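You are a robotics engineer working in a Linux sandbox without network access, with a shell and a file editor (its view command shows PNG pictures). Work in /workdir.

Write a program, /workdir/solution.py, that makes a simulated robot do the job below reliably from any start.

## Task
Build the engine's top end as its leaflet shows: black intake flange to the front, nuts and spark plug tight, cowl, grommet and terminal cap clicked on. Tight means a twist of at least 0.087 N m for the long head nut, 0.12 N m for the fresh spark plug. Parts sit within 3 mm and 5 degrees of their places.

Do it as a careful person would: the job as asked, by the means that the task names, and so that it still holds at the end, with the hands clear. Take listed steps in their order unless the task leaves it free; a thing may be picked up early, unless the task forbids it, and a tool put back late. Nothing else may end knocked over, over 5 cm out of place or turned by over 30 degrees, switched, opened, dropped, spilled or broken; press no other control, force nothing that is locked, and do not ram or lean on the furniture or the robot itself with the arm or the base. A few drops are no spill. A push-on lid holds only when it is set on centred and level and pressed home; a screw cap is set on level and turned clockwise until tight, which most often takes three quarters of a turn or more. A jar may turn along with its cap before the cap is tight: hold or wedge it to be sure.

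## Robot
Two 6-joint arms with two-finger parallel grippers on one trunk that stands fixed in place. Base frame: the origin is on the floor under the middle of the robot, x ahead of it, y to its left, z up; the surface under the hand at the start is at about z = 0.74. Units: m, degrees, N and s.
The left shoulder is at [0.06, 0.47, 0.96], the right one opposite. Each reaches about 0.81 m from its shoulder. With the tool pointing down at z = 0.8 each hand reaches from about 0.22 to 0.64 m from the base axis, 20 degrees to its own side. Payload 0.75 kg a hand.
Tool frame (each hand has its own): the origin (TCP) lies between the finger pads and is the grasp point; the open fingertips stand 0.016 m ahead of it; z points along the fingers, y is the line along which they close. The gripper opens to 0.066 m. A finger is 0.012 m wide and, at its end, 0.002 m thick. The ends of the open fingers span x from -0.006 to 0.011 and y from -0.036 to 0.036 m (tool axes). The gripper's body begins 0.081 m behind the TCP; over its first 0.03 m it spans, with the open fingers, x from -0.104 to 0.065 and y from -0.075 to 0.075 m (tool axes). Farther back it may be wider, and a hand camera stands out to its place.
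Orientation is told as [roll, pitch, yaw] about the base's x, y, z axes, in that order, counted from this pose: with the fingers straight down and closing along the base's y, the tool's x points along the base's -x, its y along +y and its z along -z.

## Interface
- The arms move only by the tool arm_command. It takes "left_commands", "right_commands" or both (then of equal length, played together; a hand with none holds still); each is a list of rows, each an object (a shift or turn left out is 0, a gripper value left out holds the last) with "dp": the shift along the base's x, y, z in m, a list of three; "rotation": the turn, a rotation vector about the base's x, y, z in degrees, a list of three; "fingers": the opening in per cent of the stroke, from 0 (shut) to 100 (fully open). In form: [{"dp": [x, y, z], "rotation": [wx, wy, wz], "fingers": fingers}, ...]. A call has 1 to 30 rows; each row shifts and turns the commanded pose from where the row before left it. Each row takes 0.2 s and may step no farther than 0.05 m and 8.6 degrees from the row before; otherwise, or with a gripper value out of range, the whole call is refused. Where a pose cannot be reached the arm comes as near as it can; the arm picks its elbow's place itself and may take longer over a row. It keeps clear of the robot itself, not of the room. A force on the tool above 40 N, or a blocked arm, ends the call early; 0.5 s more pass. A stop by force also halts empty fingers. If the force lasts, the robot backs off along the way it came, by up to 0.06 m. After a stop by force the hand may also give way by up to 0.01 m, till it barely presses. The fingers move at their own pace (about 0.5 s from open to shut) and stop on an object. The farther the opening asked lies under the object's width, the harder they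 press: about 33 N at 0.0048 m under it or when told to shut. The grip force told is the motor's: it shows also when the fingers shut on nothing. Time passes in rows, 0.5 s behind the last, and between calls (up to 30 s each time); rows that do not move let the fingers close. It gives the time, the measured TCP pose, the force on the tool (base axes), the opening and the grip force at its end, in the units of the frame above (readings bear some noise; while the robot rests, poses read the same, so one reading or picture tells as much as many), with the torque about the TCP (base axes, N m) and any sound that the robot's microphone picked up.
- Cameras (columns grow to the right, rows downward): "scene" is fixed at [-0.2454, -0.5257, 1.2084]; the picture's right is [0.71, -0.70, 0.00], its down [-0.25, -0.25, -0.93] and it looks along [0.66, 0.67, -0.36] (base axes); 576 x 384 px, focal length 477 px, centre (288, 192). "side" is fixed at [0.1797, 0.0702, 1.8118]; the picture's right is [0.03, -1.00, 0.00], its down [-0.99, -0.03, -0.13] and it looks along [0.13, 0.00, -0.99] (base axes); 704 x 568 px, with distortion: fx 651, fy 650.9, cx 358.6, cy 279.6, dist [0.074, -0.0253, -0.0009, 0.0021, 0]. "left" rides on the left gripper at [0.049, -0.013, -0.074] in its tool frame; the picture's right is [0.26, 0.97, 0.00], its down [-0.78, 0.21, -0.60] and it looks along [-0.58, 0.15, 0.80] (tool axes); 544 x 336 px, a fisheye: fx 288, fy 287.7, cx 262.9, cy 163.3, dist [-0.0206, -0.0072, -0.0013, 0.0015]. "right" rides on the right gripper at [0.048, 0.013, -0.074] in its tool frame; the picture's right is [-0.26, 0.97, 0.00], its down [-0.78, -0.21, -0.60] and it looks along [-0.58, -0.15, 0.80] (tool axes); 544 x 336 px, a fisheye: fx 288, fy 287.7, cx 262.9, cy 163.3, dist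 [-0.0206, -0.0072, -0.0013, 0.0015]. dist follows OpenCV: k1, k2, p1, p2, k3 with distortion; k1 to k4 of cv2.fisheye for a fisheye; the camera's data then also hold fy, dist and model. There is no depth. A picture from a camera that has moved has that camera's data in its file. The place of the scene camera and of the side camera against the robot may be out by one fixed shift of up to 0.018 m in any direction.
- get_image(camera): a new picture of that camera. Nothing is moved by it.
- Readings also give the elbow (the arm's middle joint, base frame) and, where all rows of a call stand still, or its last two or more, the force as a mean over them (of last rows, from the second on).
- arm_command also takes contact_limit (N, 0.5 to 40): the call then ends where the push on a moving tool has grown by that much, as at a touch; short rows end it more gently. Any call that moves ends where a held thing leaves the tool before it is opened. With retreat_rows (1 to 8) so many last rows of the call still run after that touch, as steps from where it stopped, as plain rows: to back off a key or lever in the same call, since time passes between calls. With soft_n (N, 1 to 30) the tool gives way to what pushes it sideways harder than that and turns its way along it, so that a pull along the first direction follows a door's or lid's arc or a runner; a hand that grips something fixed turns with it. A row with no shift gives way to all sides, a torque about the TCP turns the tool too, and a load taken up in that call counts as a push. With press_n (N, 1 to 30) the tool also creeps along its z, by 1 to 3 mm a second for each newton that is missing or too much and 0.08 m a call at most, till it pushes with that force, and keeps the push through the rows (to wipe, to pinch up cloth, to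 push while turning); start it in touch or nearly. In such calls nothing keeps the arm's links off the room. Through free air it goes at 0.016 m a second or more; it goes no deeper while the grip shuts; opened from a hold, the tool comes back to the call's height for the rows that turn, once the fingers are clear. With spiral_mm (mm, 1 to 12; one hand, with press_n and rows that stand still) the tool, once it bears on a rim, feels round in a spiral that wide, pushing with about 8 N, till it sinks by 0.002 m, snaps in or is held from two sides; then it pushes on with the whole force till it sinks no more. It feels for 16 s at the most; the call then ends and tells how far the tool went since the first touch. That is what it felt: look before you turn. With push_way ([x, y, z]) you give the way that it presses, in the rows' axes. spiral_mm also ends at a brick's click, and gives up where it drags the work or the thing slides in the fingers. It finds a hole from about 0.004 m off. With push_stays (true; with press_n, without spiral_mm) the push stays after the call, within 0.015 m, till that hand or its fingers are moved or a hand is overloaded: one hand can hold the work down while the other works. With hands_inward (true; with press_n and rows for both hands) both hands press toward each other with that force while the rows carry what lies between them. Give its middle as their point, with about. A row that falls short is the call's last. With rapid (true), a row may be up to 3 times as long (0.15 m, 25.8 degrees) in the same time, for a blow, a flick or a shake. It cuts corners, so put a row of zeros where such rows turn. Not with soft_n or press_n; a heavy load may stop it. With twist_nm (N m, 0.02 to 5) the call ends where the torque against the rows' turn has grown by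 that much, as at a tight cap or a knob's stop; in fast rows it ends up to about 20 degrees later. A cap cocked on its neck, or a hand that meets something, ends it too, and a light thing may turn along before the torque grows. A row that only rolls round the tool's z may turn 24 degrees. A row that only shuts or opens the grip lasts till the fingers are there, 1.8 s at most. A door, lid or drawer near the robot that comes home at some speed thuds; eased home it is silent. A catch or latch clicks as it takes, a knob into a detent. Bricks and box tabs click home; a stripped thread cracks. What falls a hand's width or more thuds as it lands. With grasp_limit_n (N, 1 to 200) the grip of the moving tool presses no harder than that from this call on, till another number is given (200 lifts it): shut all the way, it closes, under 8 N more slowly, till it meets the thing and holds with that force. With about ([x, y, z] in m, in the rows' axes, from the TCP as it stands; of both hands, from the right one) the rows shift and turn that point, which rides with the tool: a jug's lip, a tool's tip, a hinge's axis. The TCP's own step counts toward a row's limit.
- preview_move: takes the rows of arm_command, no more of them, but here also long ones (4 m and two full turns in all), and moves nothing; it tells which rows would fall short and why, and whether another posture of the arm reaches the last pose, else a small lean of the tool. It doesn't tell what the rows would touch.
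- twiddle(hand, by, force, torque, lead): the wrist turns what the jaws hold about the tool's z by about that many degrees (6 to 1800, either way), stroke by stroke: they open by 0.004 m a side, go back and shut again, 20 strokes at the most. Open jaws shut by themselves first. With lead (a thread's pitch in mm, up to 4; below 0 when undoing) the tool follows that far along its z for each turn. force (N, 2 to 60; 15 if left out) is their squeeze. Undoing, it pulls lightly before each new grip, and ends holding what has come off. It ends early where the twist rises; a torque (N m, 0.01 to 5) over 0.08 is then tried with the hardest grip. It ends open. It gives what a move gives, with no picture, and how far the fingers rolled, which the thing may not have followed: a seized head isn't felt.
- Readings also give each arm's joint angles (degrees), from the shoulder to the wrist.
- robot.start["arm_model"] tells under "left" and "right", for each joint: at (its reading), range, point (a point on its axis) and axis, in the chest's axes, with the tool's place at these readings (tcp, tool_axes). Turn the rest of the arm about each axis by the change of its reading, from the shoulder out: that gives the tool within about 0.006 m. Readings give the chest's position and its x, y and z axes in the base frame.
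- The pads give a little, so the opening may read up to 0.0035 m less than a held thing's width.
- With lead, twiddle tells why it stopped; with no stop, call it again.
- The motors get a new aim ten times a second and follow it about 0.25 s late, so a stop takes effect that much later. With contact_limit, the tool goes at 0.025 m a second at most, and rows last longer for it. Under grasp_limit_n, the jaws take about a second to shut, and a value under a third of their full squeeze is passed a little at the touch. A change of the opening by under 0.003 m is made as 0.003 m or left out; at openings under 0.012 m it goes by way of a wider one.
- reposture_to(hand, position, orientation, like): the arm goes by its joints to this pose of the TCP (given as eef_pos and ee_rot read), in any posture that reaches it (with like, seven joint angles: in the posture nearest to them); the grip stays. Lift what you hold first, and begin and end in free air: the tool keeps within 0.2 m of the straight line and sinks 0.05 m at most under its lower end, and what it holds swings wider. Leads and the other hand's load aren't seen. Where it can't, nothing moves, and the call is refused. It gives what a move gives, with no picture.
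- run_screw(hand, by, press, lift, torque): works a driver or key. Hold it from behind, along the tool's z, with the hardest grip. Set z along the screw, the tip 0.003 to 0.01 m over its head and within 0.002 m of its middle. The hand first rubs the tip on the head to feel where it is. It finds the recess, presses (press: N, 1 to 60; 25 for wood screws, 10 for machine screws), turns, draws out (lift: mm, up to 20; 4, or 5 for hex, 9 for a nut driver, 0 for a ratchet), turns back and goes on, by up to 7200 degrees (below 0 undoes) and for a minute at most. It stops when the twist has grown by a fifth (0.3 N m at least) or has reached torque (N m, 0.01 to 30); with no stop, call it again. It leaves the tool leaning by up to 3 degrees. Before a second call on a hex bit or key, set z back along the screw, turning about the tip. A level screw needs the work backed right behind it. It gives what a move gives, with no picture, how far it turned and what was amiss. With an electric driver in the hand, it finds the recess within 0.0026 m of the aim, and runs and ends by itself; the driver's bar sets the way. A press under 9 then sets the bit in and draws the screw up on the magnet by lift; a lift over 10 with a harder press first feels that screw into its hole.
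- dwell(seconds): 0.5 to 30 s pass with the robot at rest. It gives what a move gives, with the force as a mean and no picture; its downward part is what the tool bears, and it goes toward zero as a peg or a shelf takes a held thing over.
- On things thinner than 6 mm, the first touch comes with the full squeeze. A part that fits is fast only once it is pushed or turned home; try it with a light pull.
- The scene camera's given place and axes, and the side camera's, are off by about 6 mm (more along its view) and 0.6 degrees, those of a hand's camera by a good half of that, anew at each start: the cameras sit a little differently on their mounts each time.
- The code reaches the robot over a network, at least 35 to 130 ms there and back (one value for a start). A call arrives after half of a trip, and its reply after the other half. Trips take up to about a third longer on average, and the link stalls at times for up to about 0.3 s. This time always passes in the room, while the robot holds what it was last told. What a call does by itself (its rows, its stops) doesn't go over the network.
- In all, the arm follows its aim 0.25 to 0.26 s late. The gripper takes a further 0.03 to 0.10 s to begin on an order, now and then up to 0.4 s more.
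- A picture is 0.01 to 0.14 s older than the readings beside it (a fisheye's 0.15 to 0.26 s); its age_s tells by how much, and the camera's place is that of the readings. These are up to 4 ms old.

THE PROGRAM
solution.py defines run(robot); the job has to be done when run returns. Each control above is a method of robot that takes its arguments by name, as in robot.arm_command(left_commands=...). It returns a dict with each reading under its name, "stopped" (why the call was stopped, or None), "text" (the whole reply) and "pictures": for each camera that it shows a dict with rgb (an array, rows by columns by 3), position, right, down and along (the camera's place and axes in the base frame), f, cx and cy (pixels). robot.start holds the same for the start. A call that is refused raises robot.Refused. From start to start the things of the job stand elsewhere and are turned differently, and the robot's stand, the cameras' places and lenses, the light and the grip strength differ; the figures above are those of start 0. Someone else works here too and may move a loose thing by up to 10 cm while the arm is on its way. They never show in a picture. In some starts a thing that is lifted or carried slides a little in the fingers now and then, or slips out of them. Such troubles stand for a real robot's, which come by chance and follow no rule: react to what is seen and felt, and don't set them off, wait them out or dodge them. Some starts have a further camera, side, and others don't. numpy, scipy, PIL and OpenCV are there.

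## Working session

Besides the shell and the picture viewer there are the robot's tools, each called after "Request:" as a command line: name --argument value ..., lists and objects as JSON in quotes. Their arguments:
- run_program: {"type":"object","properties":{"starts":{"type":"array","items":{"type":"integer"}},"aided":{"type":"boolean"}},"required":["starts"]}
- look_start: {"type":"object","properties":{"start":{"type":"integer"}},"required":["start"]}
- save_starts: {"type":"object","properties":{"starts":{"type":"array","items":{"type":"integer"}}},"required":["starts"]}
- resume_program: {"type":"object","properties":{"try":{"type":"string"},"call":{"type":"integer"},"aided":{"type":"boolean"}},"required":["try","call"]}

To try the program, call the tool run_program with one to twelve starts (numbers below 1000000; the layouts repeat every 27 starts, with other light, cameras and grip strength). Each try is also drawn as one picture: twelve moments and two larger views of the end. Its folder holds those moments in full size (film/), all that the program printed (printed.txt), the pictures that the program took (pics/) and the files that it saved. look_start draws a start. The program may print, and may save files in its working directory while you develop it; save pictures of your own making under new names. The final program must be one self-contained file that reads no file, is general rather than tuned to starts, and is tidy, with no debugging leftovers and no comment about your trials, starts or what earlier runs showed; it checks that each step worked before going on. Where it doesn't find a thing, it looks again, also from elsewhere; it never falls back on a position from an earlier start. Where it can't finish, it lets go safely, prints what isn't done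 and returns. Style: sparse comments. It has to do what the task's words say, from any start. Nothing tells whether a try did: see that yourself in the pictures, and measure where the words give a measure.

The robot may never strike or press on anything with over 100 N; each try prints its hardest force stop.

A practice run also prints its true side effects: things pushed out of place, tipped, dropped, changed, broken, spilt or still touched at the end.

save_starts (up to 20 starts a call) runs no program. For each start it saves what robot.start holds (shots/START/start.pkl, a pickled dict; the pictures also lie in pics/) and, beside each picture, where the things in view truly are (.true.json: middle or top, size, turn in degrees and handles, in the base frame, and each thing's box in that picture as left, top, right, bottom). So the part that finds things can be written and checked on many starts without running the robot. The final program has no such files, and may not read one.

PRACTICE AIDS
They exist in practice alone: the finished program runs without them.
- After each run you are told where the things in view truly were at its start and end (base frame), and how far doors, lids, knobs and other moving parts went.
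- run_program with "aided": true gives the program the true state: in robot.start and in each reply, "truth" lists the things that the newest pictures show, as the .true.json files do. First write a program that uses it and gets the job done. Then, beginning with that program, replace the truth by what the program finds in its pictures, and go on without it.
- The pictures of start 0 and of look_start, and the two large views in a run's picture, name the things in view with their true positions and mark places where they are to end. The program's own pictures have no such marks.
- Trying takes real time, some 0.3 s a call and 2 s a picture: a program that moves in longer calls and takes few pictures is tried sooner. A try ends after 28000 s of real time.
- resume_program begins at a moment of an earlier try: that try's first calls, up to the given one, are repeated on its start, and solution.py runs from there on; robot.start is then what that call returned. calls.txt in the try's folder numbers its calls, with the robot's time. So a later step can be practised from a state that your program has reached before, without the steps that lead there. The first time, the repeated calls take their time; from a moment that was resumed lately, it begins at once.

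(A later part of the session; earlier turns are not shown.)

Request:
run_program --starts '[117,122,124,126,127,128,129,130,131,132,133,134]' --aided true

```text
start 117: the program ran to its end; ended at 201 s after 147 calls; force stops 0; side effects: none; picture: runs/036_start117/film.png
truly, at the start (base frame, m): base gasket middle [0.355, 0.2, 0.756], turned -90.0 degrees; cylinder barrel middle [0.446, 0.143, 0.764], turned -70.0 degrees; copper head gasket middle [0.356, 0.113, 0.756], turned -86.0 degrees; cylinder head middle [0.331, 0.292, 0.754], turned 174.0 degrees; head washer middle [0.335, -0.229, 0.756], turned -90.0 degrees; head washer middle [0.335, -0.273, 0.756], turned -90.0 degrees; head washer middle [0.332, -0.328, 0.75], turned -95.0 degrees; head washer middle [0.335, -0.361, 0.756], turned -90.0 degrees; long head nut middle [0.476, -0.169, 0.748], turned -101.0 degrees; long head nut middle [0.28, -0.235, 0.748], turned -67.0 degrees; long head nut middle [0.286, -0.276, 0.745], turned -169.0 degrees; long head nut middle [0.446, -0.276, 0.745], turned -167.0 degrees; fresh spark plug middle [0.465, -0.22, 0.767], turned -90.0 degrees; red cowl middle [0.485, -0.354, 0.761], turned -86.0 degrees; cowl grommet middle [0.579, -0.167, 0.747], turned -58.0 degrees; terminal cap middle [0.704, -0.268, 0.749], turned 40.0 degrees
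truly, at the end (base frame, m): base gasket middle [0.355, 0.2, 0.756], turned -90.0 degrees; cylinder barrel middle [0.446, 0.143, 0.764], turned -70.0 degrees; copper head gasket middle [0.356, 0.113, 0.756], turned -86.0 degrees; cylinder head middle [0.331, 0.292, 0.754], turned 174.0 degrees; head washer middle [0.335, -0.229, 0.756], turned -90.0 degrees; head washer middle [0.335, -0.273, 0.756], turned -90.0 degrees; head washer middle [0.332, -0.328, 0.75], turned -95.0 degrees; head washer middle [0.335, -0.361, 0.756], turned -90.0 degrees; long head nut middle [0.476, -0.169, 0.748], turned -101.0 degrees; long head nut middle [0.28, -0.235, 0.748], turned -67.0 degrees; long head nut middle [0.286, -0.276, 0.745], turned -169.0 degrees; long head nut middle [0.446, -0.276, 0.745], turned -167.0 degrees; fresh spark plug middle [0.465, -0.22, 0.767], turned -90.0 degrees; red cowl middle [0.485, -0.354, 0.761], turned -86.0 degrees; cowl grommet middle [0.579, -0.167, 0.747], turned -58.0 degrees; terminal cap middle [0.704, -0.268, 0.749], turned 40.0 degrees
saved survey 147

start 122: the program ran to its end; ended at 190 s after 144 calls; force stops 0; side effects: none; picture: runs/036_start122/film.png
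truly, at the start (base frame, m): base gasket middle [0.404, 0.346, 0.756], turned -92.0 degrees; cylinder barrel middle [0.521, 0.286, 0.764], turned -35.0 degrees; copper head gasket middle [0.402, 0.262, 0.756], turned -93.0 degrees; cylinder head middle [0.627, 0.346, 0.754], turned 104.0 degrees; head washer middle [0.385, -0.079, 0.756], turned -90.0 degrees; head washer middle [0.385, -0.123, 0.756], turned -90.0 degrees; head washer middle [0.387, -0.154, 0.747], turned -92.0 degrees; head washer middle [0.385, -0.211, 0.756], turned -90.0 degrees; long head nut middle [0.339, 0.016, 0.748], turned -126.0 degrees; long head nut middle [0.346, -0.085, 0.745], turned -104.0 degrees; long head nut middle [0.448, -0.114, 0.748], turned -71.0 degrees; long head nut middle [0.438, -0.179, 0.748], turned -96.0 degrees; fresh spark plug middle [0.515, -0.07, 0.767], turned -90.0 degrees; red cowl middle [0.54, -0.172, 0.761], turned -105.0 degrees; cowl grommet middle [0.609, -0.056, 0.747], turned 60.0 degrees; terminal cap middle [0.621, -0.143, 0.756], turned -88.0 degrees
truly, at the end (base frame, m): base gasket middle [0.404, 0.346, 0.756], turned -92.0 degrees; cylinder barrel middle [0.521, 0.286, 0.764], turned -35.0 degrees; copper head gasket middle [0.402, 0.262, 0.756], turned -93.0 degrees; cylinder head middle [0.627, 0.346, 0.754], turned 104.0 degrees; head washer middle [0.385, -0.079, 0.756], turned -90.0 degrees; head washer middle [0.385, -0.123, 0.756], turned -90.0 degrees; head washer middle [0.387, -0.154, 0.747], turned -92.0 degrees; head washer middle [0.385, -0.211, 0.756], turned -90.0 degrees; long head nut middle [0.339, 0.016, 0.748], turned -126.0 degrees; long head nut middle [0.346, -0.085, 0.745], turned -104.0 degrees; long head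 nut middle [0.448, -0.114, 0.748], turned -71.0 degrees; long head nut middle [0.438, -0.179, 0.748], turned -96.0 degrees; fresh spark plug middle [0.515, -0.07, 0.767], turned -90.0 degrees; red cowl middle [0.54, -0.172, 0.761], turned -105.0 degrees; cowl grommet middle [0.609, -0.056, 0.747], turned 60.0 degrees; terminal cap middle [0.621, -0.143, 0.756], turned -88.0 degrees
saved survey 144

start 124: the program ran to its end; ended at 193 s after 144 calls; force stops 0; side effects: none; picture: runs/036_start124/film.png
truly, at the start (base frame, m): base gasket middle [0.355, 0.25, 0.756], turned -90.0 degrees; cylinder barrel middle [0.454, 0.177, 0.764], turned -46.0 degrees; copper head gasket middle [0.353, 0.165, 0.756], turned -89.0 degrees; cylinder head middle [0.391, 0.022, 0.754], turned 96.0 degrees; head washer middle [0.335, -0.179, 0.756], turned -90.0 degrees; head washer middle [0.335, -0.223, 0.756], turned -90.0 degrees; head washer middle [0.335, -0.267, 0.756], turned -90.0 degrees; head washer middle [0.338, -0.297, 0.747], turned -87.0 degrees; long head nut middle [0.403, -0.233, 0.748], turned -92.0 degrees; long head nut middle [0.438, -0.214, 0.745], turned -145.0 degrees; long head nut middle [0.385, -0.265, 0.745], turned 2.0 degrees; long head nut middle [0.389, -0.32, 0.745], turned -82.0 degrees; fresh spark plug middle [0.465, -0.17, 0.767], turned -90.0 degrees; red cowl middle [0.471, -0.3, 0.761], turned -90.0 degrees; cowl grommet middle [0.585, -0.172, 0.747], turned -101.0 degrees; terminal cap middle [0.531, -0.165, 0.756], turned -56.0 degrees
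truly, at the end (base frame, m): base gasket middle [0.355, 0.25, 0.756], turned -90.0 degrees; cylinder barrel middle [0.454, 0.177, 0.764], turned -46.0 degrees; copper head gasket middle [0.353, 0.165, 0.756], turned -89.0 degrees; cylinder head middle [0.391, 0.022, 0.754], turned 96.0 degrees; head washer middle [0.335, -0.179, 0.756], turned -90.0 degrees; head washer middle [0.335, -0.223, 0.756], turned -90.0 degrees; head washer middle [0.335, -0.267, 0.756], turned -90.0 degrees; head washer middle [0.338, -0.297, 0.747], turned -87.0 degrees; long head nut middle [0.403, -0.233, 0.748], turned -92.0 degrees; long head nut middle [0.438, -0.214, 0.745], turned -145.0 degrees; long head nut middle [0.385, -0.265, 0.745], turned 2.0 degrees; long head nut middle [0.389, -0.32, 0.745], turned -82.0 degrees; fresh spark plug middle [0.465, -0.17, 0.767], turned -90.0 degrees; red cowl middle [0.471, -0.3, 0.761], turned -90.0 degrees; cowl grommet middle [0.585, -0.172, 0.747], turned -101.0 degrees; terminal cap middle [0.531, -0.165, 0.756], turned -56.0 degrees
saved survey 144

start 126: the program ran to its end; ended at 204 s after 144 calls; force stops 0; side effects: none; picture: runs/036_start126/film.png
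truly, at the start (base frame, m): base gasket middle [0.354, 0.244, 0.756], turned -82.0 degrees; cylinder barrel middle [0.398, -0.03, 0.764], turned 33.0 degrees; copper head gasket middle [0.359, 0.157, 0.756], turned -89.0 degrees; cylinder head middle [0.559, 0.223, 0.754], turned 85.0 degrees; head washer middle [0.328, -0.179, 0.756], turned -89.0 degrees; head washer middle [0.335, -0.223, 0.756], turned -90.0 degrees; head washer middle [0.336, -0.267, 0.756], turned -88.0 degrees; head washer middle [0.335, -0.311, 0.756], turned -90.0 degrees; long head nut middle [0.448, -0.122, 0.748], turned -94.0 degrees; long head nut middle [0.411, -0.225, 0.745], turned 99.0 degrees; long head nut middle [0.493, -0.138, 0.748], turned -129.0 degrees; long head nut middle [0.424, -0.32, 0.748], turned -68.0 degrees; fresh spark plug middle [0.465, -0.17, 0.767], turned -90.0 degrees; red cowl middle [0.512, -0.269, 0.761], turned -148.0 degrees; cowl grommet middle [0.604, -0.12, 0.747], turned 66.0 degrees; terminal cap middle [0.54, -0.134, 0.749], turned 175.0 degrees
truly, at the end (base frame, m): base gasket middle [0.354, 0.244, 0.756], turned -82.0 degrees; cylinder barrel middle [0.398, -0.03, 0.764], turned 33.0 degrees; copper head gasket middle [0.359, 0.157, 0.756], turned -89.0 degrees; cylinder head middle [0.559, 0.223, 0.754], turned 85.0 degrees; head washer middle [0.328, -0.179, 0.756], turned -89.0 degrees; head washer middle [0.335, -0.223, 0.756], turned -90.0 degrees; head washer middle [0.336, -0.267, 0.756], turned -88.0 degrees; head washer middle [0.335, -0.311, 0.756], turned -90.0 degrees; long head nut middle [0.448, -0.122, 0.748], turned -94.0 degrees; long head nut middle [0.411, -0.225, 0.745], turned 99.0 degrees; long head nut middle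 [0.493, -0.138, 0.748], turned -129.0 degrees; long head nut middle [0.424, -0.32, 0.748], turned -68.0 degrees; fresh spark plug middle [0.465, -0.17, 0.767], turned -90.0 degrees; red cowl middle [0.512, -0.269, 0.761], turned -148.0 degrees; cowl grommet middle [0.604, -0.12, 0.747], turned 66.0 degrees; terminal cap middle [0.54, -0.134, 0.749], turned 175.0 degrees
saved survey 144

start 127: the program ran to its end; ended at 194 s after 144 calls; force stops 0; side effects: none; picture: runs/036_start127/film.png
truly, at the start (base frame, m): base gasket middle [0.355, 0.3, 0.756], turned -90.0 degrees; cylinder barrel middle [0.541, 0.163, 0.764], turned -130.0 degrees; copper head gasket middle [0.355, 0.21, 0.756], turned -90.0 degrees; cylinder head middle [0.474, 0.263, 0.754], turned -71.0 degrees; head washer middle [0.335, -0.129, 0.756], turned -90.0 degrees; head washer middle [0.331, -0.161, 0.747], turned -90.0 degrees; head washer middle [0.335, -0.217, 0.756], turned -90.0 degrees; head washer middle [0.335, -0.261, 0.756], turned -90.0 degrees; long head nut middle [0.416, -0.145, 0.748], turned -100.0 degrees; long head nut middle [0.432, -0.061, 0.748], turned -66.0 degrees; long head nut middle [0.278, -0.113, 0.748], turned -68.0 degrees; long head nut middle [0.394, -0.213, 0.748], turned -57.0 degrees; fresh spark plug middle [0.465, -0.12, 0.767], turned -90.0 degrees; red cowl middle [0.475, -0.247, 0.761], turned -102.0 degrees; cowl grommet middle [0.538, -0.134, 0.747], turned -65.0 degrees; terminal cap middle [0.569, -0.252, 0.756], turned -57.0 degrees
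truly, at the end (base frame, m): base gasket middle [0.355, 0.3, 0.756], turned -90.0 degrees; cylinder barrel middle [0.541, 0.163, 0.764], turned -130.0 degrees; copper head gasket middle [0.355, 0.21, 0.756], turned -90.0 degrees; cylinder head middle [0.474, 0.263, 0.754], turned -71.0 degrees; head washer middle [0.335, -0.129, 0.756], turned -90.0 degrees; head washer middle [0.331, -0.161, 0.747], turned -90.0 degrees; head washer middle [0.335, -0.217, 0.756], turned -90.0 degrees; head washer middle [0.335, -0.261, 0.756], turned -90.0 degrees; long head nut middle [0.416, -0.145, 0.748], turned -100.0 degrees; long head nut middle [0.432, -0.061, 0.748], turned -66.0 degrees; long head nut middle [0.278, -0.113, 0.748], turned -68.0 degrees; long head nut middle [0.394, -0.213, 0.748], turned -57.0 degrees; fresh spark plug middle [0.465, -0.12, 0.767], turned -90.0 degrees; red cowl middle [0.475, -0.247, 0.761], turned -102.0 degrees; cowl grommet middle [0.538, -0.134, 0.747], turned -65.0 degrees; terminal cap middle [0.569, -0.252, 0.756], turned -57.0 degrees
saved survey 144

start 128: the program ran to its end; ended at 189 s after 144 calls; force stops 0; side effects: none; picture: runs/036_start128/film.png
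truly, at the start (base frame, m): base gasket middle [0.405, 0.3, 0.756], turned -90.0 degrees; cylinder barrel middle [0.63, 0.172, 0.764], turned -150.0 degrees; copper head gasket middle [0.405, 0.21, 0.756], turned -90.0 degrees; cylinder head middle [0.524, 0.195, 0.754], turned -81.0 degrees; head washer middle [0.385, -0.129, 0.756], turned -90.0 degrees; head washer middle [0.385, -0.173, 0.756], turned -90.0 degrees; head washer middle [0.386, -0.204, 0.747], turned -80.0 degrees; head washer middle [0.385, -0.261, 0.756], turned -90.0 degrees; long head nut middle [0.496, -0.064, 0.745], turned -139.0 degrees; long head nut middle [0.425, -0.186, 0.745], turned 119.0 degrees; long head nut middle [0.436, -0.151, 0.748], turned -64.0 degrees; long head nut middle [0.351, -0.162, 0.748], turned -89.0 degrees; fresh spark plug middle [0.515, -0.12, 0.767], turned -90.0 degrees; red cowl middle [0.509, -0.191, 0.761], turned -108.0 degrees; cowl grommet middle [0.671, -0.139, 0.747], turned -96.0 degrees; terminal cap middle [0.583, -0.148, 0.756], turned -60.0 degrees
truly, at the end (base frame, m): base gasket middle [0.405, 0.3, 0.756], turned -90.0 degrees; cylinder barrel middle [0.63, 0.172, 0.764], turned -150.0 degrees; copper head gasket middle [0.405, 0.21, 0.756], turned -90.0 degrees; cylinder head middle [0.524, 0.195, 0.754], turned -81.0 degrees; head washer middle [0.385, -0.129, 0.756], turned -90.0 degrees; head washer middle [0.385, -0.173, 0.756], turned -90.0 degrees; head washer middle [0.386, -0.204, 0.747], turned -80.0 degrees; head washer middle [0.385, -0.261, 0.756], turned -90.0 degrees; long head nut middle [0.496, -0.064, 0.745], turned -139.0 degrees; long head nut middle [0.425, -0.186, 0.745], turned 119.0 degrees; long head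 nut middle [0.436, -0.151, 0.748], turned -64.0 degrees; long head nut middle [0.351, -0.162, 0.748], turned -89.0 degrees; fresh spark plug middle [0.515, -0.12, 0.767], turned -90.0 degrees; red cowl middle [0.509, -0.191, 0.761], turned -108.0 degrees; cowl grommet middle [0.671, -0.139, 0.747], turned -96.0 degrees; terminal cap middle [0.583, -0.148, 0.756], turned -60.0 degrees
saved survey 144

start 129: the program ran to its end; ended at 192 s after 144 calls; force stops 0; side effects: none; picture: runs/036_start129/film.png
truly, at the start (base frame, m): base gasket middle [0.302, 0.305, 0.756], turned -82.0 degrees; cylinder barrel middle [0.503, 0.145, 0.764], turned -128.0 degrees; copper head gasket middle [0.308, 0.208, 0.756], turned -89.0 degrees; cylinder head middle [0.477, 0.34, 0.754], turned 137.0 degrees; head washer middle [0.285, -0.129, 0.756], turned -90.0 degrees; head washer middle [0.285, -0.182, 0.751], turned -94.0 degrees; head washer middle [0.285, -0.217, 0.756], turned -90.0 degrees; head washer middle [0.285, -0.261, 0.756], turned -90.0 degrees; long head nut middle [0.479, -0.101, 0.748], turned -83.0 degrees; long head nut middle [0.347, -0.149, 0.748], turned -104.0 degrees; long head nut middle [0.243, -0.171, 0.745], turned -80.0 degrees; long head nut middle [0.232, -0.135, 0.748], turned -63.0 degrees; fresh spark plug middle [0.415, -0.12, 0.767], turned -90.0 degrees; red cowl middle [0.44, -0.25, 0.761], turned -92.0 degrees; cowl grommet middle [0.565, -0.116, 0.747], turned -82.0 degrees; terminal cap middle [0.504, -0.214, 0.756], turned -97.0 degrees
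truly, at the end (base frame, m): base gasket middle [0.302, 0.305, 0.756], turned -82.0 degrees; cylinder barrel middle [0.503, 0.145, 0.764], turned -128.0 degrees; copper head gasket middle [0.308, 0.208, 0.756], turned -89.0 degrees; cylinder head middle [0.477, 0.34, 0.754], turned 137.0 degrees; head washer middle [0.285, -0.129, 0.756], turned -90.0 degrees; head washer middle [0.285, -0.182, 0.751], turned -94.0 degrees; head washer middle [0.285, -0.217, 0.756], turned -90.0 degrees; head washer middle [0.285, -0.261, 0.756], turned -90.0 degrees; long head nut middle [0.479, -0.101, 0.748], turned -83.0 degrees; long head nut middle [0.347, -0.149, 0.748], turned -104.0 degrees; long head nut middle [0.243, -0.171, 0.745], turned -80.0 degrees; long head nut middle [0.232, -0.135, 0.748], turned -63.0 degrees; fresh spark plug middle [0.415, -0.12, 0.767], turned -90.0 degrees; red cowl middle [0.44, -0.25, 0.761], turned -92.0 degrees; cowl grommet middle [0.565, -0.116, 0.747], turned -82.0 degrees; terminal cap middle [0.504, -0.214, 0.756], turned -97.0 degrees
saved survey 144

start 130: the program ran to its end; ended at 190 s after 144 calls; force stops 0; side effects: none; picture: runs/036_start130/film.png
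truly, at the start (base frame, m): base gasket middle [0.354, 0.252, 0.756], turned -90.0 degrees; cylinder barrel middle [0.404, -0.078, 0.764], turned 86.0 degrees; copper head gasket middle [0.355, 0.16, 0.756], turned -90.0 degrees; cylinder head middle [0.532, 0.304, 0.754], turned 23.0 degrees; head washer middle [0.335, -0.179, 0.756], turned -90.0 degrees; head washer middle [0.339, -0.237, 0.747], turned -88.0 degrees; head washer middle [0.335, -0.267, 0.756], turned -90.0 degrees; head washer middle [0.335, -0.311, 0.756], turned -90.0 degrees; long head nut middle [0.464, -0.115, 0.748], turned -68.0 degrees; long head nut middle [0.378, -0.208, 0.745], turned -97.0 degrees; long head nut middle [0.278, -0.184, 0.748], turned -83.0 degrees; long head nut middle [0.378, -0.288, 0.748], turned -62.0 degrees; fresh spark plug middle [0.465, -0.17, 0.767], turned -90.0 degrees; red cowl middle [0.461, -0.268, 0.761], turned -100.0 degrees; cowl grommet middle [0.566, -0.197, 0.747], turned -118.0 degrees; terminal cap middle [0.695, -0.232, 0.756], turned -57.0 degrees
truly, at the end (base frame, m): base gasket middle [0.354, 0.252, 0.756], turned -90.0 degrees; cylinder barrel middle [0.404, -0.078, 0.764], turned 86.0 degrees; copper head gasket middle [0.355, 0.16, 0.756], turned -90.0 degrees; cylinder head middle [0.532, 0.304, 0.754], turned 23.0 degrees; head washer middle [0.335, -0.179, 0.756], turned -90.0 degrees; head washer middle [0.339, -0.237, 0.747], turned -88.0 degrees; head washer middle [0.335, -0.267, 0.756], turned -90.0 degrees; head washer middle [0.335, -0.311, 0.756], turned -90.0 degrees; long head nut middle [0.464, -0.115, 0.748], turned -68.0 degrees; long head nut middle [0.378, -0.208, 0.745], turned -97.0 degrees; long head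 nut middle [0.278, -0.184, 0.748], turned -83.0 degrees; long head nut middle [0.378, -0.288, 0.748], turned -62.0 degrees; fresh spark plug middle [0.465, -0.17, 0.767], turned -90.0 degrees; red cowl middle [0.461, -0.268, 0.761], turned -100.0 degrees; cowl grommet middle [0.566, -0.197, 0.747], turned -118.0 degrees; terminal cap middle [0.695, -0.232, 0.756], turned -57.0 degrees
saved survey 144

start 131: the program ran to its end; ended at 196 s after 144 calls; force stops 0; side effects: none; picture: runs/036_start131/film.png
truly, at the start (base frame, m): base gasket middle [0.305, 0.25, 0.756], turned -90.0 degrees; cylinder barrel middle [0.409, 0.104, 0.764], turned 36.0 degrees; copper head gasket middle [0.309, 0.157, 0.756], turned -91.0 degrees; cylinder head middle [0.528, 0.293, 0.754], turned -57.0 degrees; head washer middle [0.285, -0.179, 0.756], turned -90.0 degrees; head washer middle [0.285, -0.223, 0.756], turned -90.0 degrees; head washer middle [0.285, -0.28, 0.747], turned -95.0 degrees; head washer middle [0.285, -0.311, 0.756], turned -90.0 degrees; long head nut middle [0.472, -0.169, 0.748], turned -67.0 degrees; long head nut middle [0.257, -0.132, 0.745], turned 119.0 degrees; long head nut middle [0.451, -0.33, 0.748], turned -88.0 degrees; long head nut middle [0.231, -0.199, 0.748], turned -54.0 degrees; fresh spark plug middle [0.415, -0.17, 0.767], turned -90.0 degrees; red cowl middle [0.426, -0.251, 0.761], turned -103.0 degrees; cowl grommet middle [0.56, -0.196, 0.747], turned -79.0 degrees; terminal cap middle [0.508, -0.258, 0.749], turned 171.0 degrees
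truly, at the end (base frame, m): base gasket middle [0.305, 0.25, 0.756], turned -90.0 degrees; cylinder barrel middle [0.409, 0.104, 0.764], turned 36.0 degrees; copper head gasket middle [0.309, 0.157, 0.756], turned -91.0 degrees; cylinder head middle [0.528, 0.293, 0.754], turned -57.0 degrees; head washer middle [0.285, -0.179, 0.756], turned -90.0 degrees; head washer middle [0.285, -0.223, 0.756], turned -90.0 degrees; head washer middle [0.285, -0.28, 0.747], turned -95.0 degrees; head washer middle [0.285, -0.311, 0.756], turned -90.0 degrees; long head nut middle [0.472, -0.169, 0.748], turned -67.0 degrees; long head nut middle [0.257, -0.132, 0.745], turned 119.0 degrees; long head nut middle [0.451, -0.33, 0.748], turned -88.0 degrees; long head nut middle [0.231, -0.199, 0.748], turned -54.0 degrees; fresh spark plug middle [0.415, -0.17, 0.767], turned -90.0 degrees; red cowl middle [0.426, -0.251, 0.761], turned -103.0 degrees; cowl grommet middle [0.56, -0.196, 0.747], turned -79.0 degrees; terminal cap middle [0.508, -0.258, 0.749], turned 171.0 degrees
saved survey 144

start 132: the program ran to its end; ended at 196 s after 144 calls; force stops 0; side effects: none; picture: runs/036_start132/film.png
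truly, at the start (base frame, m): base gasket middle [0.357, 0.403, 0.756], turned -87.0 degrees; cylinder barrel middle [0.549, 0.266, 0.764], turned 98.0 degrees; copper head gasket middle [0.355, 0.31, 0.756], turned -90.0 degrees; cylinder head middle [0.515, 0.39, 0.754], turned 28.0 degrees; head washer middle [0.329, -0.029, 0.756], turned -88.0 degrees; head washer middle [0.34, -0.082, 0.751], turned -93.0 degrees; head washer middle [0.338, -0.13, 0.747], turned -91.0 degrees; head washer middle [0.335, -0.161, 0.756], turned -90.0 degrees; long head nut middle [0.409, -0.008, 0.745], turned -77.0 degrees; long head nut middle [0.506, 0.022, 0.748], turned -103.0 degrees; long head nut middle [0.291, -0.101, 0.748], turned -124.0 degrees; long head nut middle [0.379, -0.153, 0.748], turned -120.0 degrees; fresh spark plug middle [0.465, -0.02, 0.767], turned -90.0 degrees; red cowl middle [0.456, -0.148, 0.761], turned -84.0 degrees; cowl grommet middle [0.604, -0.006, 0.747], turned -92.0 degrees; terminal cap middle [0.533, -0.021, 0.749], turned 173.0 degrees
truly, at the end (base frame, m): base gasket middle [0.357, 0.403, 0.756], turned -87.0 degrees; cylinder barrel middle [0.549, 0.266, 0.764], turned 98.0 degrees; copper head gasket middle [0.355, 0.31, 0.756], turned -90.0 degrees; cylinder head middle [0.515, 0.39, 0.754], turned 28.0 degrees; head washer middle [0.329, -0.029, 0.756], turned -88.0 degrees; head washer middle [0.34, -0.082, 0.751], turned -93.0 degrees; head washer middle [0.338, -0.13, 0.747], turned -91.0 degrees; head washer middle [0.335, -0.161, 0.756], turned -90.0 degrees; long head nut middle [0.409, -0.008, 0.745], turned -77.0 degrees; long head nut middle [0.506, 0.022, 0.748], turned -103.0 degrees; long head nut middle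 [0.291, -0.101, 0.748], turned -124.0 degrees; long head nut middle [0.379, -0.153, 0.748], turned -120.0 degrees; fresh spark plug middle [0.465, -0.02, 0.767], turned -90.0 degrees; red cowl middle [0.456, -0.148, 0.761], turned -84.0 degrees; cowl grommet middle [0.604, -0.006, 0.747], turned -92.0 degrees; terminal cap middle [0.533, -0.021, 0.749], turned 173.0 degrees
saved survey 144

start 133: the program ran to its end; ended at 200 s after 144 calls; force stops 0; side effects: none; picture: runs/036_start133/film.png
truly, at the start (base frame, m): base gasket middle [0.355, 0.3, 0.756], turned -90.0 degrees; cylinder barrel middle [0.4, -0.027, 0.764], turned 107.0 degrees; copper head gasket middle [0.355, 0.205, 0.756], turned -95.0 degrees; cylinder head middle [0.44, 0.281, 0.754], turned -74.0 degrees; head washer middle [0.335, -0.129, 0.756], turned -90.0 degrees; head washer middle [0.33, -0.159, 0.747], turned -86.0 degrees; head washer middle [0.335, -0.217, 0.756], turned -90.0 degrees; head washer middle [0.335, -0.261, 0.756], turned -90.0 degrees; long head nut middle [0.5, -0.163, 0.748], turned -77.0 degrees; long head nut middle [0.374, -0.111, 0.748], turned -112.0 degrees; long head nut middle [0.289, -0.204, 0.748], turned -87.0 degrees; long head nut middle [0.373, -0.157, 0.748], turned -84.0 degrees; fresh spark plug middle [0.433, -0.139, 0.749], turned 100.0 degrees; red cowl middle [0.502, -0.238, 0.761], turned 44.0 degrees; cowl grommet middle [0.524, -0.079, 0.747], turned -91.0 degrees; terminal cap middle [0.581, -0.105, 0.756], turned -55.0 degrees
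truly, at the end (base frame, m): base gasket middle [0.355, 0.3, 0.756], turned -90.0 degrees; cylinder barrel middle [0.4, -0.027, 0.764], turned 107.0 degrees; copper head gasket middle [0.355, 0.205, 0.756], turned -95.0 degrees; cylinder head middle [0.44, 0.281, 0.754], turned -74.0 degrees; head washer middle [0.335, -0.129, 0.756], turned -90.0 degrees; head washer middle [0.33, -0.159, 0.747], turned -86.0 degrees; head washer middle [0.335, -0.217, 0.756], turned -90.0 degrees; head washer middle [0.335, -0.261, 0.756], turned -90.0 degrees; long head nut middle [0.5, -0.163, 0.748], turned -77.0 degrees; long head nut middle [0.374, -0.111, 0.748], turned -112.0 degrees; long head nut middle [0.289, -0.204, 0.748], turned -87.0 degrees; long head nut middle [0.373, -0.157, 0.748], turned -84.0 degrees; fresh spark plug middle [0.433, -0.139, 0.749], turned 100.0 degrees; red cowl middle [0.502, -0.238, 0.761], turned 44.0 degrees; cowl grommet middle [0.524, -0.079, 0.747], turned -91.0 degrees; terminal cap middle [0.581, -0.105, 0.756], turned -55.0 degrees
saved survey 144

start 134: the program ran to its end; ended at 202 s after 144 calls; force stops 0; side effects: none; picture: runs/036_start134/film.png
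truly, at the start (base frame, m): base gasket middle [0.305, 0.35, 0.756], turned -90.0 degrees; cylinder barrel middle [0.43, 0.187, 0.764], turned 55.0 degrees; copper head gasket middle [0.305, 0.26, 0.756], turned -90.0 degrees; cylinder head middle [0.401, 0.383, 0.754], turned 115.0 degrees; head washer middle [0.285, -0.079, 0.756], turned -90.0 degrees; head washer middle [0.285, -0.123, 0.756], turned -90.0 degrees; head washer middle [0.281, -0.179, 0.747], turned -89.0 degrees; head washer middle [0.285, -0.211, 0.756], turned -90.0 degrees; long head nut middle [0.366, -0.082, 0.748], turned -99.0 degrees; long head nut middle [0.393, -0.017, 0.748], turned -67.0 degrees; long head nut middle [0.325, -0.152, 0.748], turned -84.0 degrees; long head nut middle [0.246, -0.205, 0.748], turned -106.0 degrees; fresh spark plug middle [0.415, -0.07, 0.767], turned -90.0 degrees; red cowl middle [0.423, -0.191, 0.761], turned -71.0 degrees; cowl grommet middle [0.58, -0.074, 0.747], turned -18.0 degrees; terminal cap middle [0.5, -0.13, 0.749], turned 76.0 degrees
truly, at the end (base frame, m): base gasket middle [0.305, 0.35, 0.756], turned -90.0 degrees; cylinder barrel middle [0.43, 0.187, 0.764], turned 55.0 degrees; copper head gasket middle [0.305, 0.26, 0.756], turned -90.0 degrees; cylinder head middle [0.401, 0.383, 0.754], turned 115.0 degrees; head washer middle [0.285, -0.079, 0.756], turned -90.0 degrees; head washer middle [0.285, -0.123, 0.756], turned -90.0 degrees; head washer middle [0.281, -0.179, 0.747], turned -89.0 degrees; head washer middle [0.285, -0.211, 0.756], turned -90.0 degrees; long head nut middle [0.366, -0.082, 0.748], turned -99.0 degrees; long head nut middle [0.393, -0.017, 0.748], turned -67.0 degrees; long head nut middle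 [0.325, -0.152, 0.748], turned -84.0 degrees; long head nut middle [0.246, -0.205, 0.748], turned -106.0 degrees; fresh spark plug middle [0.415, -0.07, 0.767], turned -90.0 degrees; red cowl middle [0.423, -0.191, 0.761], turned -71.0 degrees; cowl grommet middle [0.58, -0.074, 0.747], turned -18.0 degrees; terminal cap middle [0.5, -0.13, 0.749], turned 76.0 degrees
saved survey 144
```

```bash
cd /workdir; for d in runs/036*; do echo $d $(grep -c . $d/log.txt) $(grep -E "True|False" $d/log.txt | cut -d' ' -f2-4 | tr '\n' ' ') $(grep -E "STOP|time" $d/log.txt | cut -c1-150); done
```

```text
runs/036_start117 6 True True True True True True [147|47] time 133.24253249168396
runs/036_start122 6 True True True True True True [144|46] time 128.82320094108582
runs/036_start124 6 True True True True True True [144|46] time 133.89144659042358
runs/036_start126 6 True True True True True True [144|46] time 138.82088041305542
runs/036_start127 6 True True True True True True [144|46] time 130.45321702957153
runs/036_start128 6 True True True True True True [144|46] time 128.41355180740356
runs/036_start129 6 True True True True True True [144|46] time 127.88633966445923
runs/036_start130 6 True True True True True True [144|46] time 127.03366374969482
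runs/036_start131 6 True True True True True True [144|46] time 129.83635759353638
runs/036_start132 6 True True True True True True [144|46] time 131.35941004753113
runs/036_start133 6 True True True True True True [144|46] time 133.6925711631775
runs/036_start134 6 True True True True True True [144|46] time 135.455326795578
```

```bash
cd /workdir; ls; ls w w/src; wc -l w/src/*.py w/xm.py w/devhook.py; cat w/src/a_geom.py w/src/b_solid.py
```

```text
pics
runs
shots
solution.py
start0
w
w:
__pycache__
a.png
b.png
base0.py
base1.py
base2.py
build.sh
cal.pkl
cal2.pkl
cal3.pkl
dev.py
devhook.py
eng.pkl
f1.py
f2.py
fit0.py
g1.py
g2.py
g3.py
g4.py
g5.py
g6.py
h1.py
h2.py
h3.py
h4.py
h5.py
h6.py
h7.py
h8.py
i1.py
i2.py
i3.py
i4.py
i5.py
i6.py
i7.py
k1.py
k2.py
kin.py
lg.sh
m.png
m1.png
m2.png
mask.pkl
mont.py
sets.pkl
sh.py
src
t1.py
t2.py
t3.py
t4.py
t5.py
t6.py
t7.py
t8.py
tr.py
x1.py
x10.py
x11.py
x12.py
x2.py
x3.py
x4.py
x5.py
x6.py
x7.py
x8.py
x9.py
xm.py

w/src:
a_geom.py
b_solid.py
c_parts.py
d_vision.py
e_arm.py
f_room.py
h_start.py
j_bench.py
  127 w/src/a_geom.py
  129 w/src/b_solid.py
  132 w/src/c_parts.py
  182 w/src/d_vision.py
  205 w/src/e_arm.py
  137 w/src/f_room.py
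  122 w/src/h_start.py
  157 w/src/j_bench.py
  143 w/xm.py
   83 w/devhook.py
 1417 total
"""Builds the top end of a small engine with two arms and their hand cameras.

Lengths are in mm. The world frame stands on the table under the cylinder's axis, x toward the leaflet.
"""
import cv2
import numpy as np
from scipy.optimize import least_squares
from scipy.spatial.transform import Rotation


class Trouble(Exception):
    """A step did not go as it should."""


# ---------------------------------------------------------------- poses

def shift(x=0.0, y=0.0, z=0.0):
    T = np.eye(4)
    T[:3, 3] = x, y, z
    return T


def turn(axis, degrees):
    a = np.radians(degrees)
    T = np.zeros(np.shape(a) + (4, 4)) + np.eye(4)
    i, j = {'x': (1, 2), 'y': (2, 0), 'z': (0, 1)}[axis]
    T[..., i, i] = T[..., j, j] = np.cos(a)
    T[..., j, i] = np.sin(a)
    T[..., i, j] = -np.sin(a)
    return T


def inverse(T):
    return np.linalg.inv(T)


def carry(T, points):
    return np.asarray(points) @ np.swapaxes(T[..., :3, :3], -1, -2) + (T[:3, 3] if T.ndim == 2 else T[..., None, :3, 3])


def nudged(T, d):
    """T turned about its own origin by d[:3] (degrees) and shifted by d[3:], both in the parent's axes."""
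    out = T.copy()
    out[:3, :3] = cv2.Rodrigues(np.radians(np.array(d[:3], float)))[0] @ T[:3, :3]
    out[:3, 3] += d[3:]
    return out


def offset(A, B):
    """The nudge that takes B to A."""
    rotation = Rotation.from_matrix(A[..., :3, :3] @ np.swapaxes(B[..., :3, :3], -1, -2))
    return np.concatenate([rotation.as_rotvec(degrees=True), A[..., :3, 3] - B[..., :3, 3]], -1)


def norm(v):
    return np.linalg.norm(v, axis=-1)


def unit(v):
    return v / (norm(v)[..., None] + 1e-12)


def heading(v):
    return np.degrees(np.arctan2(v[..., 1], v[..., 0]))


def lean(T):
    """Angle between a pose's z and the upright."""
    return np.degrees(np.arccos(np.clip(T[..., 2, 2], -1, 1)))


def wrapped(degrees, period=360.0):
    return (degrees + period / 2) % period - period / 2


DOWN = turn('y', 180)


# ---------------------------------------------------------------- arm geometry, from the shoulder

UPPER_ARM, ELBOW_SET, FOREARM, HAND = 300.0, 59.55, 300.0, 199.72
JOINT_LOW = np.array([-170, -95, 27, -165, 13, -168])
JOINT_HIGH = np.array([170, 66, 165, 165, 120, 168])


def links(q):
    """Poses of the elbow, the wrist and the tool."""
    q = np.moveaxis(np.asarray(q, float), -1, 0)
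    elbow = turn('z', q[0]) @ turn('y', q[1]) @ shift(ELBOW_SET, 0, UPPER_ARM) @ turn('y', q[2])
    wrist = elbow @ shift(z=FOREARM) @ turn('z', q[3]) @ turn('y', q[4])
    return elbow, wrist, wrist @ turn('z', q[5]) @ shift(z=HAND)


def joints_for(T):
    """Joint angles for tool poses, elbow up and wrist bent forward; NaN where out of reach."""
    w = T[..., :3, 3] - HAND * T[..., :3, 2]
    upper, bend = np.hypot(UPPER_ARM, ELBOW_SET), np.arctan2(ELBOW_SET, UPPER_ARM)
    c = (norm(w) ** 2 - upper ** 2 - FOREARM ** 2) / (2 * upper * FOREARM)
    e = np.where(np.abs(c) < 1, np.arccos(np.clip(c, -1, 1)), np.nan)
    q0 = heading(w)
    q1 = np.degrees(np.arctan2(norm(w[..., :2]), w[..., 2])
                    - np.arctan2(FOREARM * np.sin(e), upper + FOREARM * np.cos(e)) - bend)
    q2 = np.degrees(e + bend)
    M = turn('y', -q1 - q2) @ turn('z', -q0) @ T
    return np.stack([q0, q1, q2, heading(M[..., :2, 2]), lean(M),
                     np.degrees(np.arctan2(M[..., 2, 1], -M[..., 2, 0]))], -1)


def joint_margin(q):
    return np.nan_to_num(np.minimum(q - JOINT_LOW, JOINT_HIGH - q).min(-1), nan=-99.0)


def weight_torques(q):
    """Rough torque of the arm's own weight on each joint, N m."""
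    q = np.asarray(q, float)
    elbow, wrist, tool = links(q)
    e, w = elbow[..., :3, 3], wrist[..., :3, 3]
    hand = (tool @ [-10, 0, -90, 1])[..., :3]
    masses = [(1, 0.8, 0.7 * e), (2, 0.75, 0.45 * e + 0.55 * w), (5, 0.75, hand)]
    joints = [(1, 0 * e, elbow[..., :3, 1]), (2, e, elbow[..., :3, 1]), (3, e, elbow[..., :3, 2]), (4, w, wrist[..., :3, 1])]
    out = np.zeros_like(q)
    for j, origin, axis in joints:
        for last, mass, centre in masses:
            if last >= j:
                arm = centre - origin
                out[..., j] += mass * 9.81e-3 * (arm[..., 0] * axis[..., 1] - arm[..., 1] * axis[..., 0])
    return out


# ---------------------------------------------------------------- solids

def circle(radius, x=0.0, y=0.0, count=None):
    count = count or int(np.clip(4 * round(radius * 0.5 + 2), 12, 40))
    a = np.arange(count) * 2 * np.pi / count
    return np.c_[x + radius * np.cos(a), y + radius * np.sin(a)]


def polygon(across_flats, count):
    a = (np.arange(count) + 0.5) * 2 * np.pi / count + np.pi / 2
    return across_flats / 2 / np.cos(np.pi / count) * np.c_[np.cos(a), np.sin(a)]


def rectangle(length, width, radius=0.0, x=0.0, y=0.0):
    out = []
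    for k, (sx, sy) in enumerate([(1, 1), (-1, 1), (-1, -1), (1, -1)]):
        a = np.radians(90 * k + np.linspace(0, 90, 5 if radius else 1))
        out.append(np.c_[x + sx * (length / 2 - radius) + radius * np.cos(a),
                         y + sy * (width / 2 - radius) + radius * np.sin(a)])
    return np.concatenate(out)


class Solid:
    """A convex outline drawn up from z0 to z1, with round holes.

    show picks the edges that a camera can rely on: t(op), b(ottom), s(ides), h(ole rims), c(reases).
    """

    def __init__(self, outline, z0, z1, top=None, holes=(), show='tbsh', place=np.eye(4), pitch=2.0):
        top = outline if top is None else top
        low, high = np.c_[outline, np.full(len(outline), z0)], np.c_[top, np.full(len(top), z1)]
        side = unit(np.cross(np.roll(low + high, -1, 0) - low - high, high - low))
        up = np.tile([0.0, 0, 1], (len(low), 1))
        self.place, self.holes, self.z0, self.z1 = place, list(holes), z0, z1
        self.back = inverse(place)
        self.normals = np.r_[side, up[:1], -up[:1]]
        self.levels = np.r_[(side * low).sum(1), z1, -z0]
        self.corners = carry(place, np.r_[low, high])
        self.middle = np.r_[low, high].mean(0)
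        self.radius = norm(np.r_[low, high] - self.middle).max()
        lines = []
        if 't' in show:
            lines.append((high, np.roll(high, -1, 0), up, side))
        if 'b' in show:
            lines.append((low, np.roll(low, -1, 0), -up, side))
        if 's' in show:
            lines.append((low, high, np.roll(side, 1, 0), side))
        for x, y, r in self.holes if 'h' in show else []:
            rim = circle(r, x, y)
            wall = unit(np.c_[[x, y] - (rim + np.roll(rim, -1, 0)) / 2, np.zeros(len(rim))])
            for z, face in (z1, 1.0), (z0, -1.0):
                ring = np.c_[rim, np.full(len(rim), z)]
                lines.append((ring, np.roll(ring, -1, 0), 0 * wall + [0, 0, face], wall))
        self.edges = np.zeros((0, 13))
        for a, b, first, second in lines:
            count = np.maximum(1, np.round(norm(b - a) / pitch)).astype(int)
            i = np.repeat(np.arange(len(a)), count)
            t = np.concatenate([(np.arange(n) + 0.5) / n for n in count])[:, None]
            crease = ('c' in show) & ((first * second).sum(1) < 0.8)
            axes = [v[i] @ place[:3, :3].T for v in (unit(b - a), first, second)]
            self.edges = np.r_[self.edges, np.c_[carry(place, a[i] + t * (b - a)[i]), *axes, crease[i]]]

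    def hides(self, points, eye, grow=-0.2):
        P, eye = carry(self.back, points), carry(self.back, eye)
        way = unit(eye - P)
        along = np.maximum(((self.middle - P) * way).sum(1), 0)
        near = np.flatnonzero(norm(P + along[:, None] * way - self.middle) < self.radius + max(grow, 0) * 2)
        hidden = np.zeros(len(P), bool)
        if len(near):
            P, way = P[near], way[near]
            rate = way @ self.normals.T + 1e-9
            t = (self.levels + grow - P @ self.normals.T) / rate
            enter = np.maximum(np.where(rate < 0, t, -1e9).max(1), 0)
            leave = np.minimum(np.where(rate > 0, t, 1e9).min(1), norm(eye - P))
            hit = enter < leave
            for x, y, r in self.holes:
                ends = [norm((P + s[:, None] * way)[:, :2] - [x, y]) for s in (enter, np.maximum(leave, enter))]
                hit &= np.maximum(*ends) > r - grow
            hidden[near] = hit
        return hidden


def rod(radius, z0, z1, top_radius=None, x=0.0, y=0.0, **options):
    low = circle(radius, x, y)
    return Solid(low, z0, z1, circle(top_radius or radius, x, y, len(low)), **options)


class Shape:
    def __init__(self, *solids, margin=-0.2):
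        self.solids, self.margin = solids, margin
        self.edges = np.concatenate([s.edges for s in solids])
        self.corners = np.concatenate([s.corners for s in solids])

    def facing(self, eye):
        """Which edge points lie on an outline, or on a crease that faces the eye."""
        look = eye - self.edges[:, :3]
        a, b = (look * self.edges[:, 6:9]).sum(1) > 0, (look * self.edges[:, 9:12]).sum(1) > 0
        return np.flatnonzero((a != b) | (a & (self.edges[:, 12] > 0)))

    def hides(self, points, eye):
        hidden = np.zeros(len(points), bool)
        for solid in self.solids:
            hidden |= solid.hides(points, eye, self.margin)
        return hidden


class Wires(Shape):
    """Bare lines, each given by its ends and its number of points."""

    def __init__(self, lines):
        self.solids = ()
        self.edges = np.array([np.r_[a + (b - a) * (i + 0.5) / n, unit(b - a), 0, 0, 1, 0, 0, -1, 1]
                               for a, b, n in lines for i in range(n)])


class Frame:
    """A pose that pictures may refine, in a parent frame or in the world, and the shape that rides on it."""

    def __init__(self, local, shape=None, parent=None):
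        self.local, self.shape, self.parent = local.copy(), shape, parent

    @property
    def pose(self):
        return self.local if self.parent is None else self.parent.pose @ self.local

    def chain(self):
        return [self] + (self.parent.chain() if self.parent else [])
```

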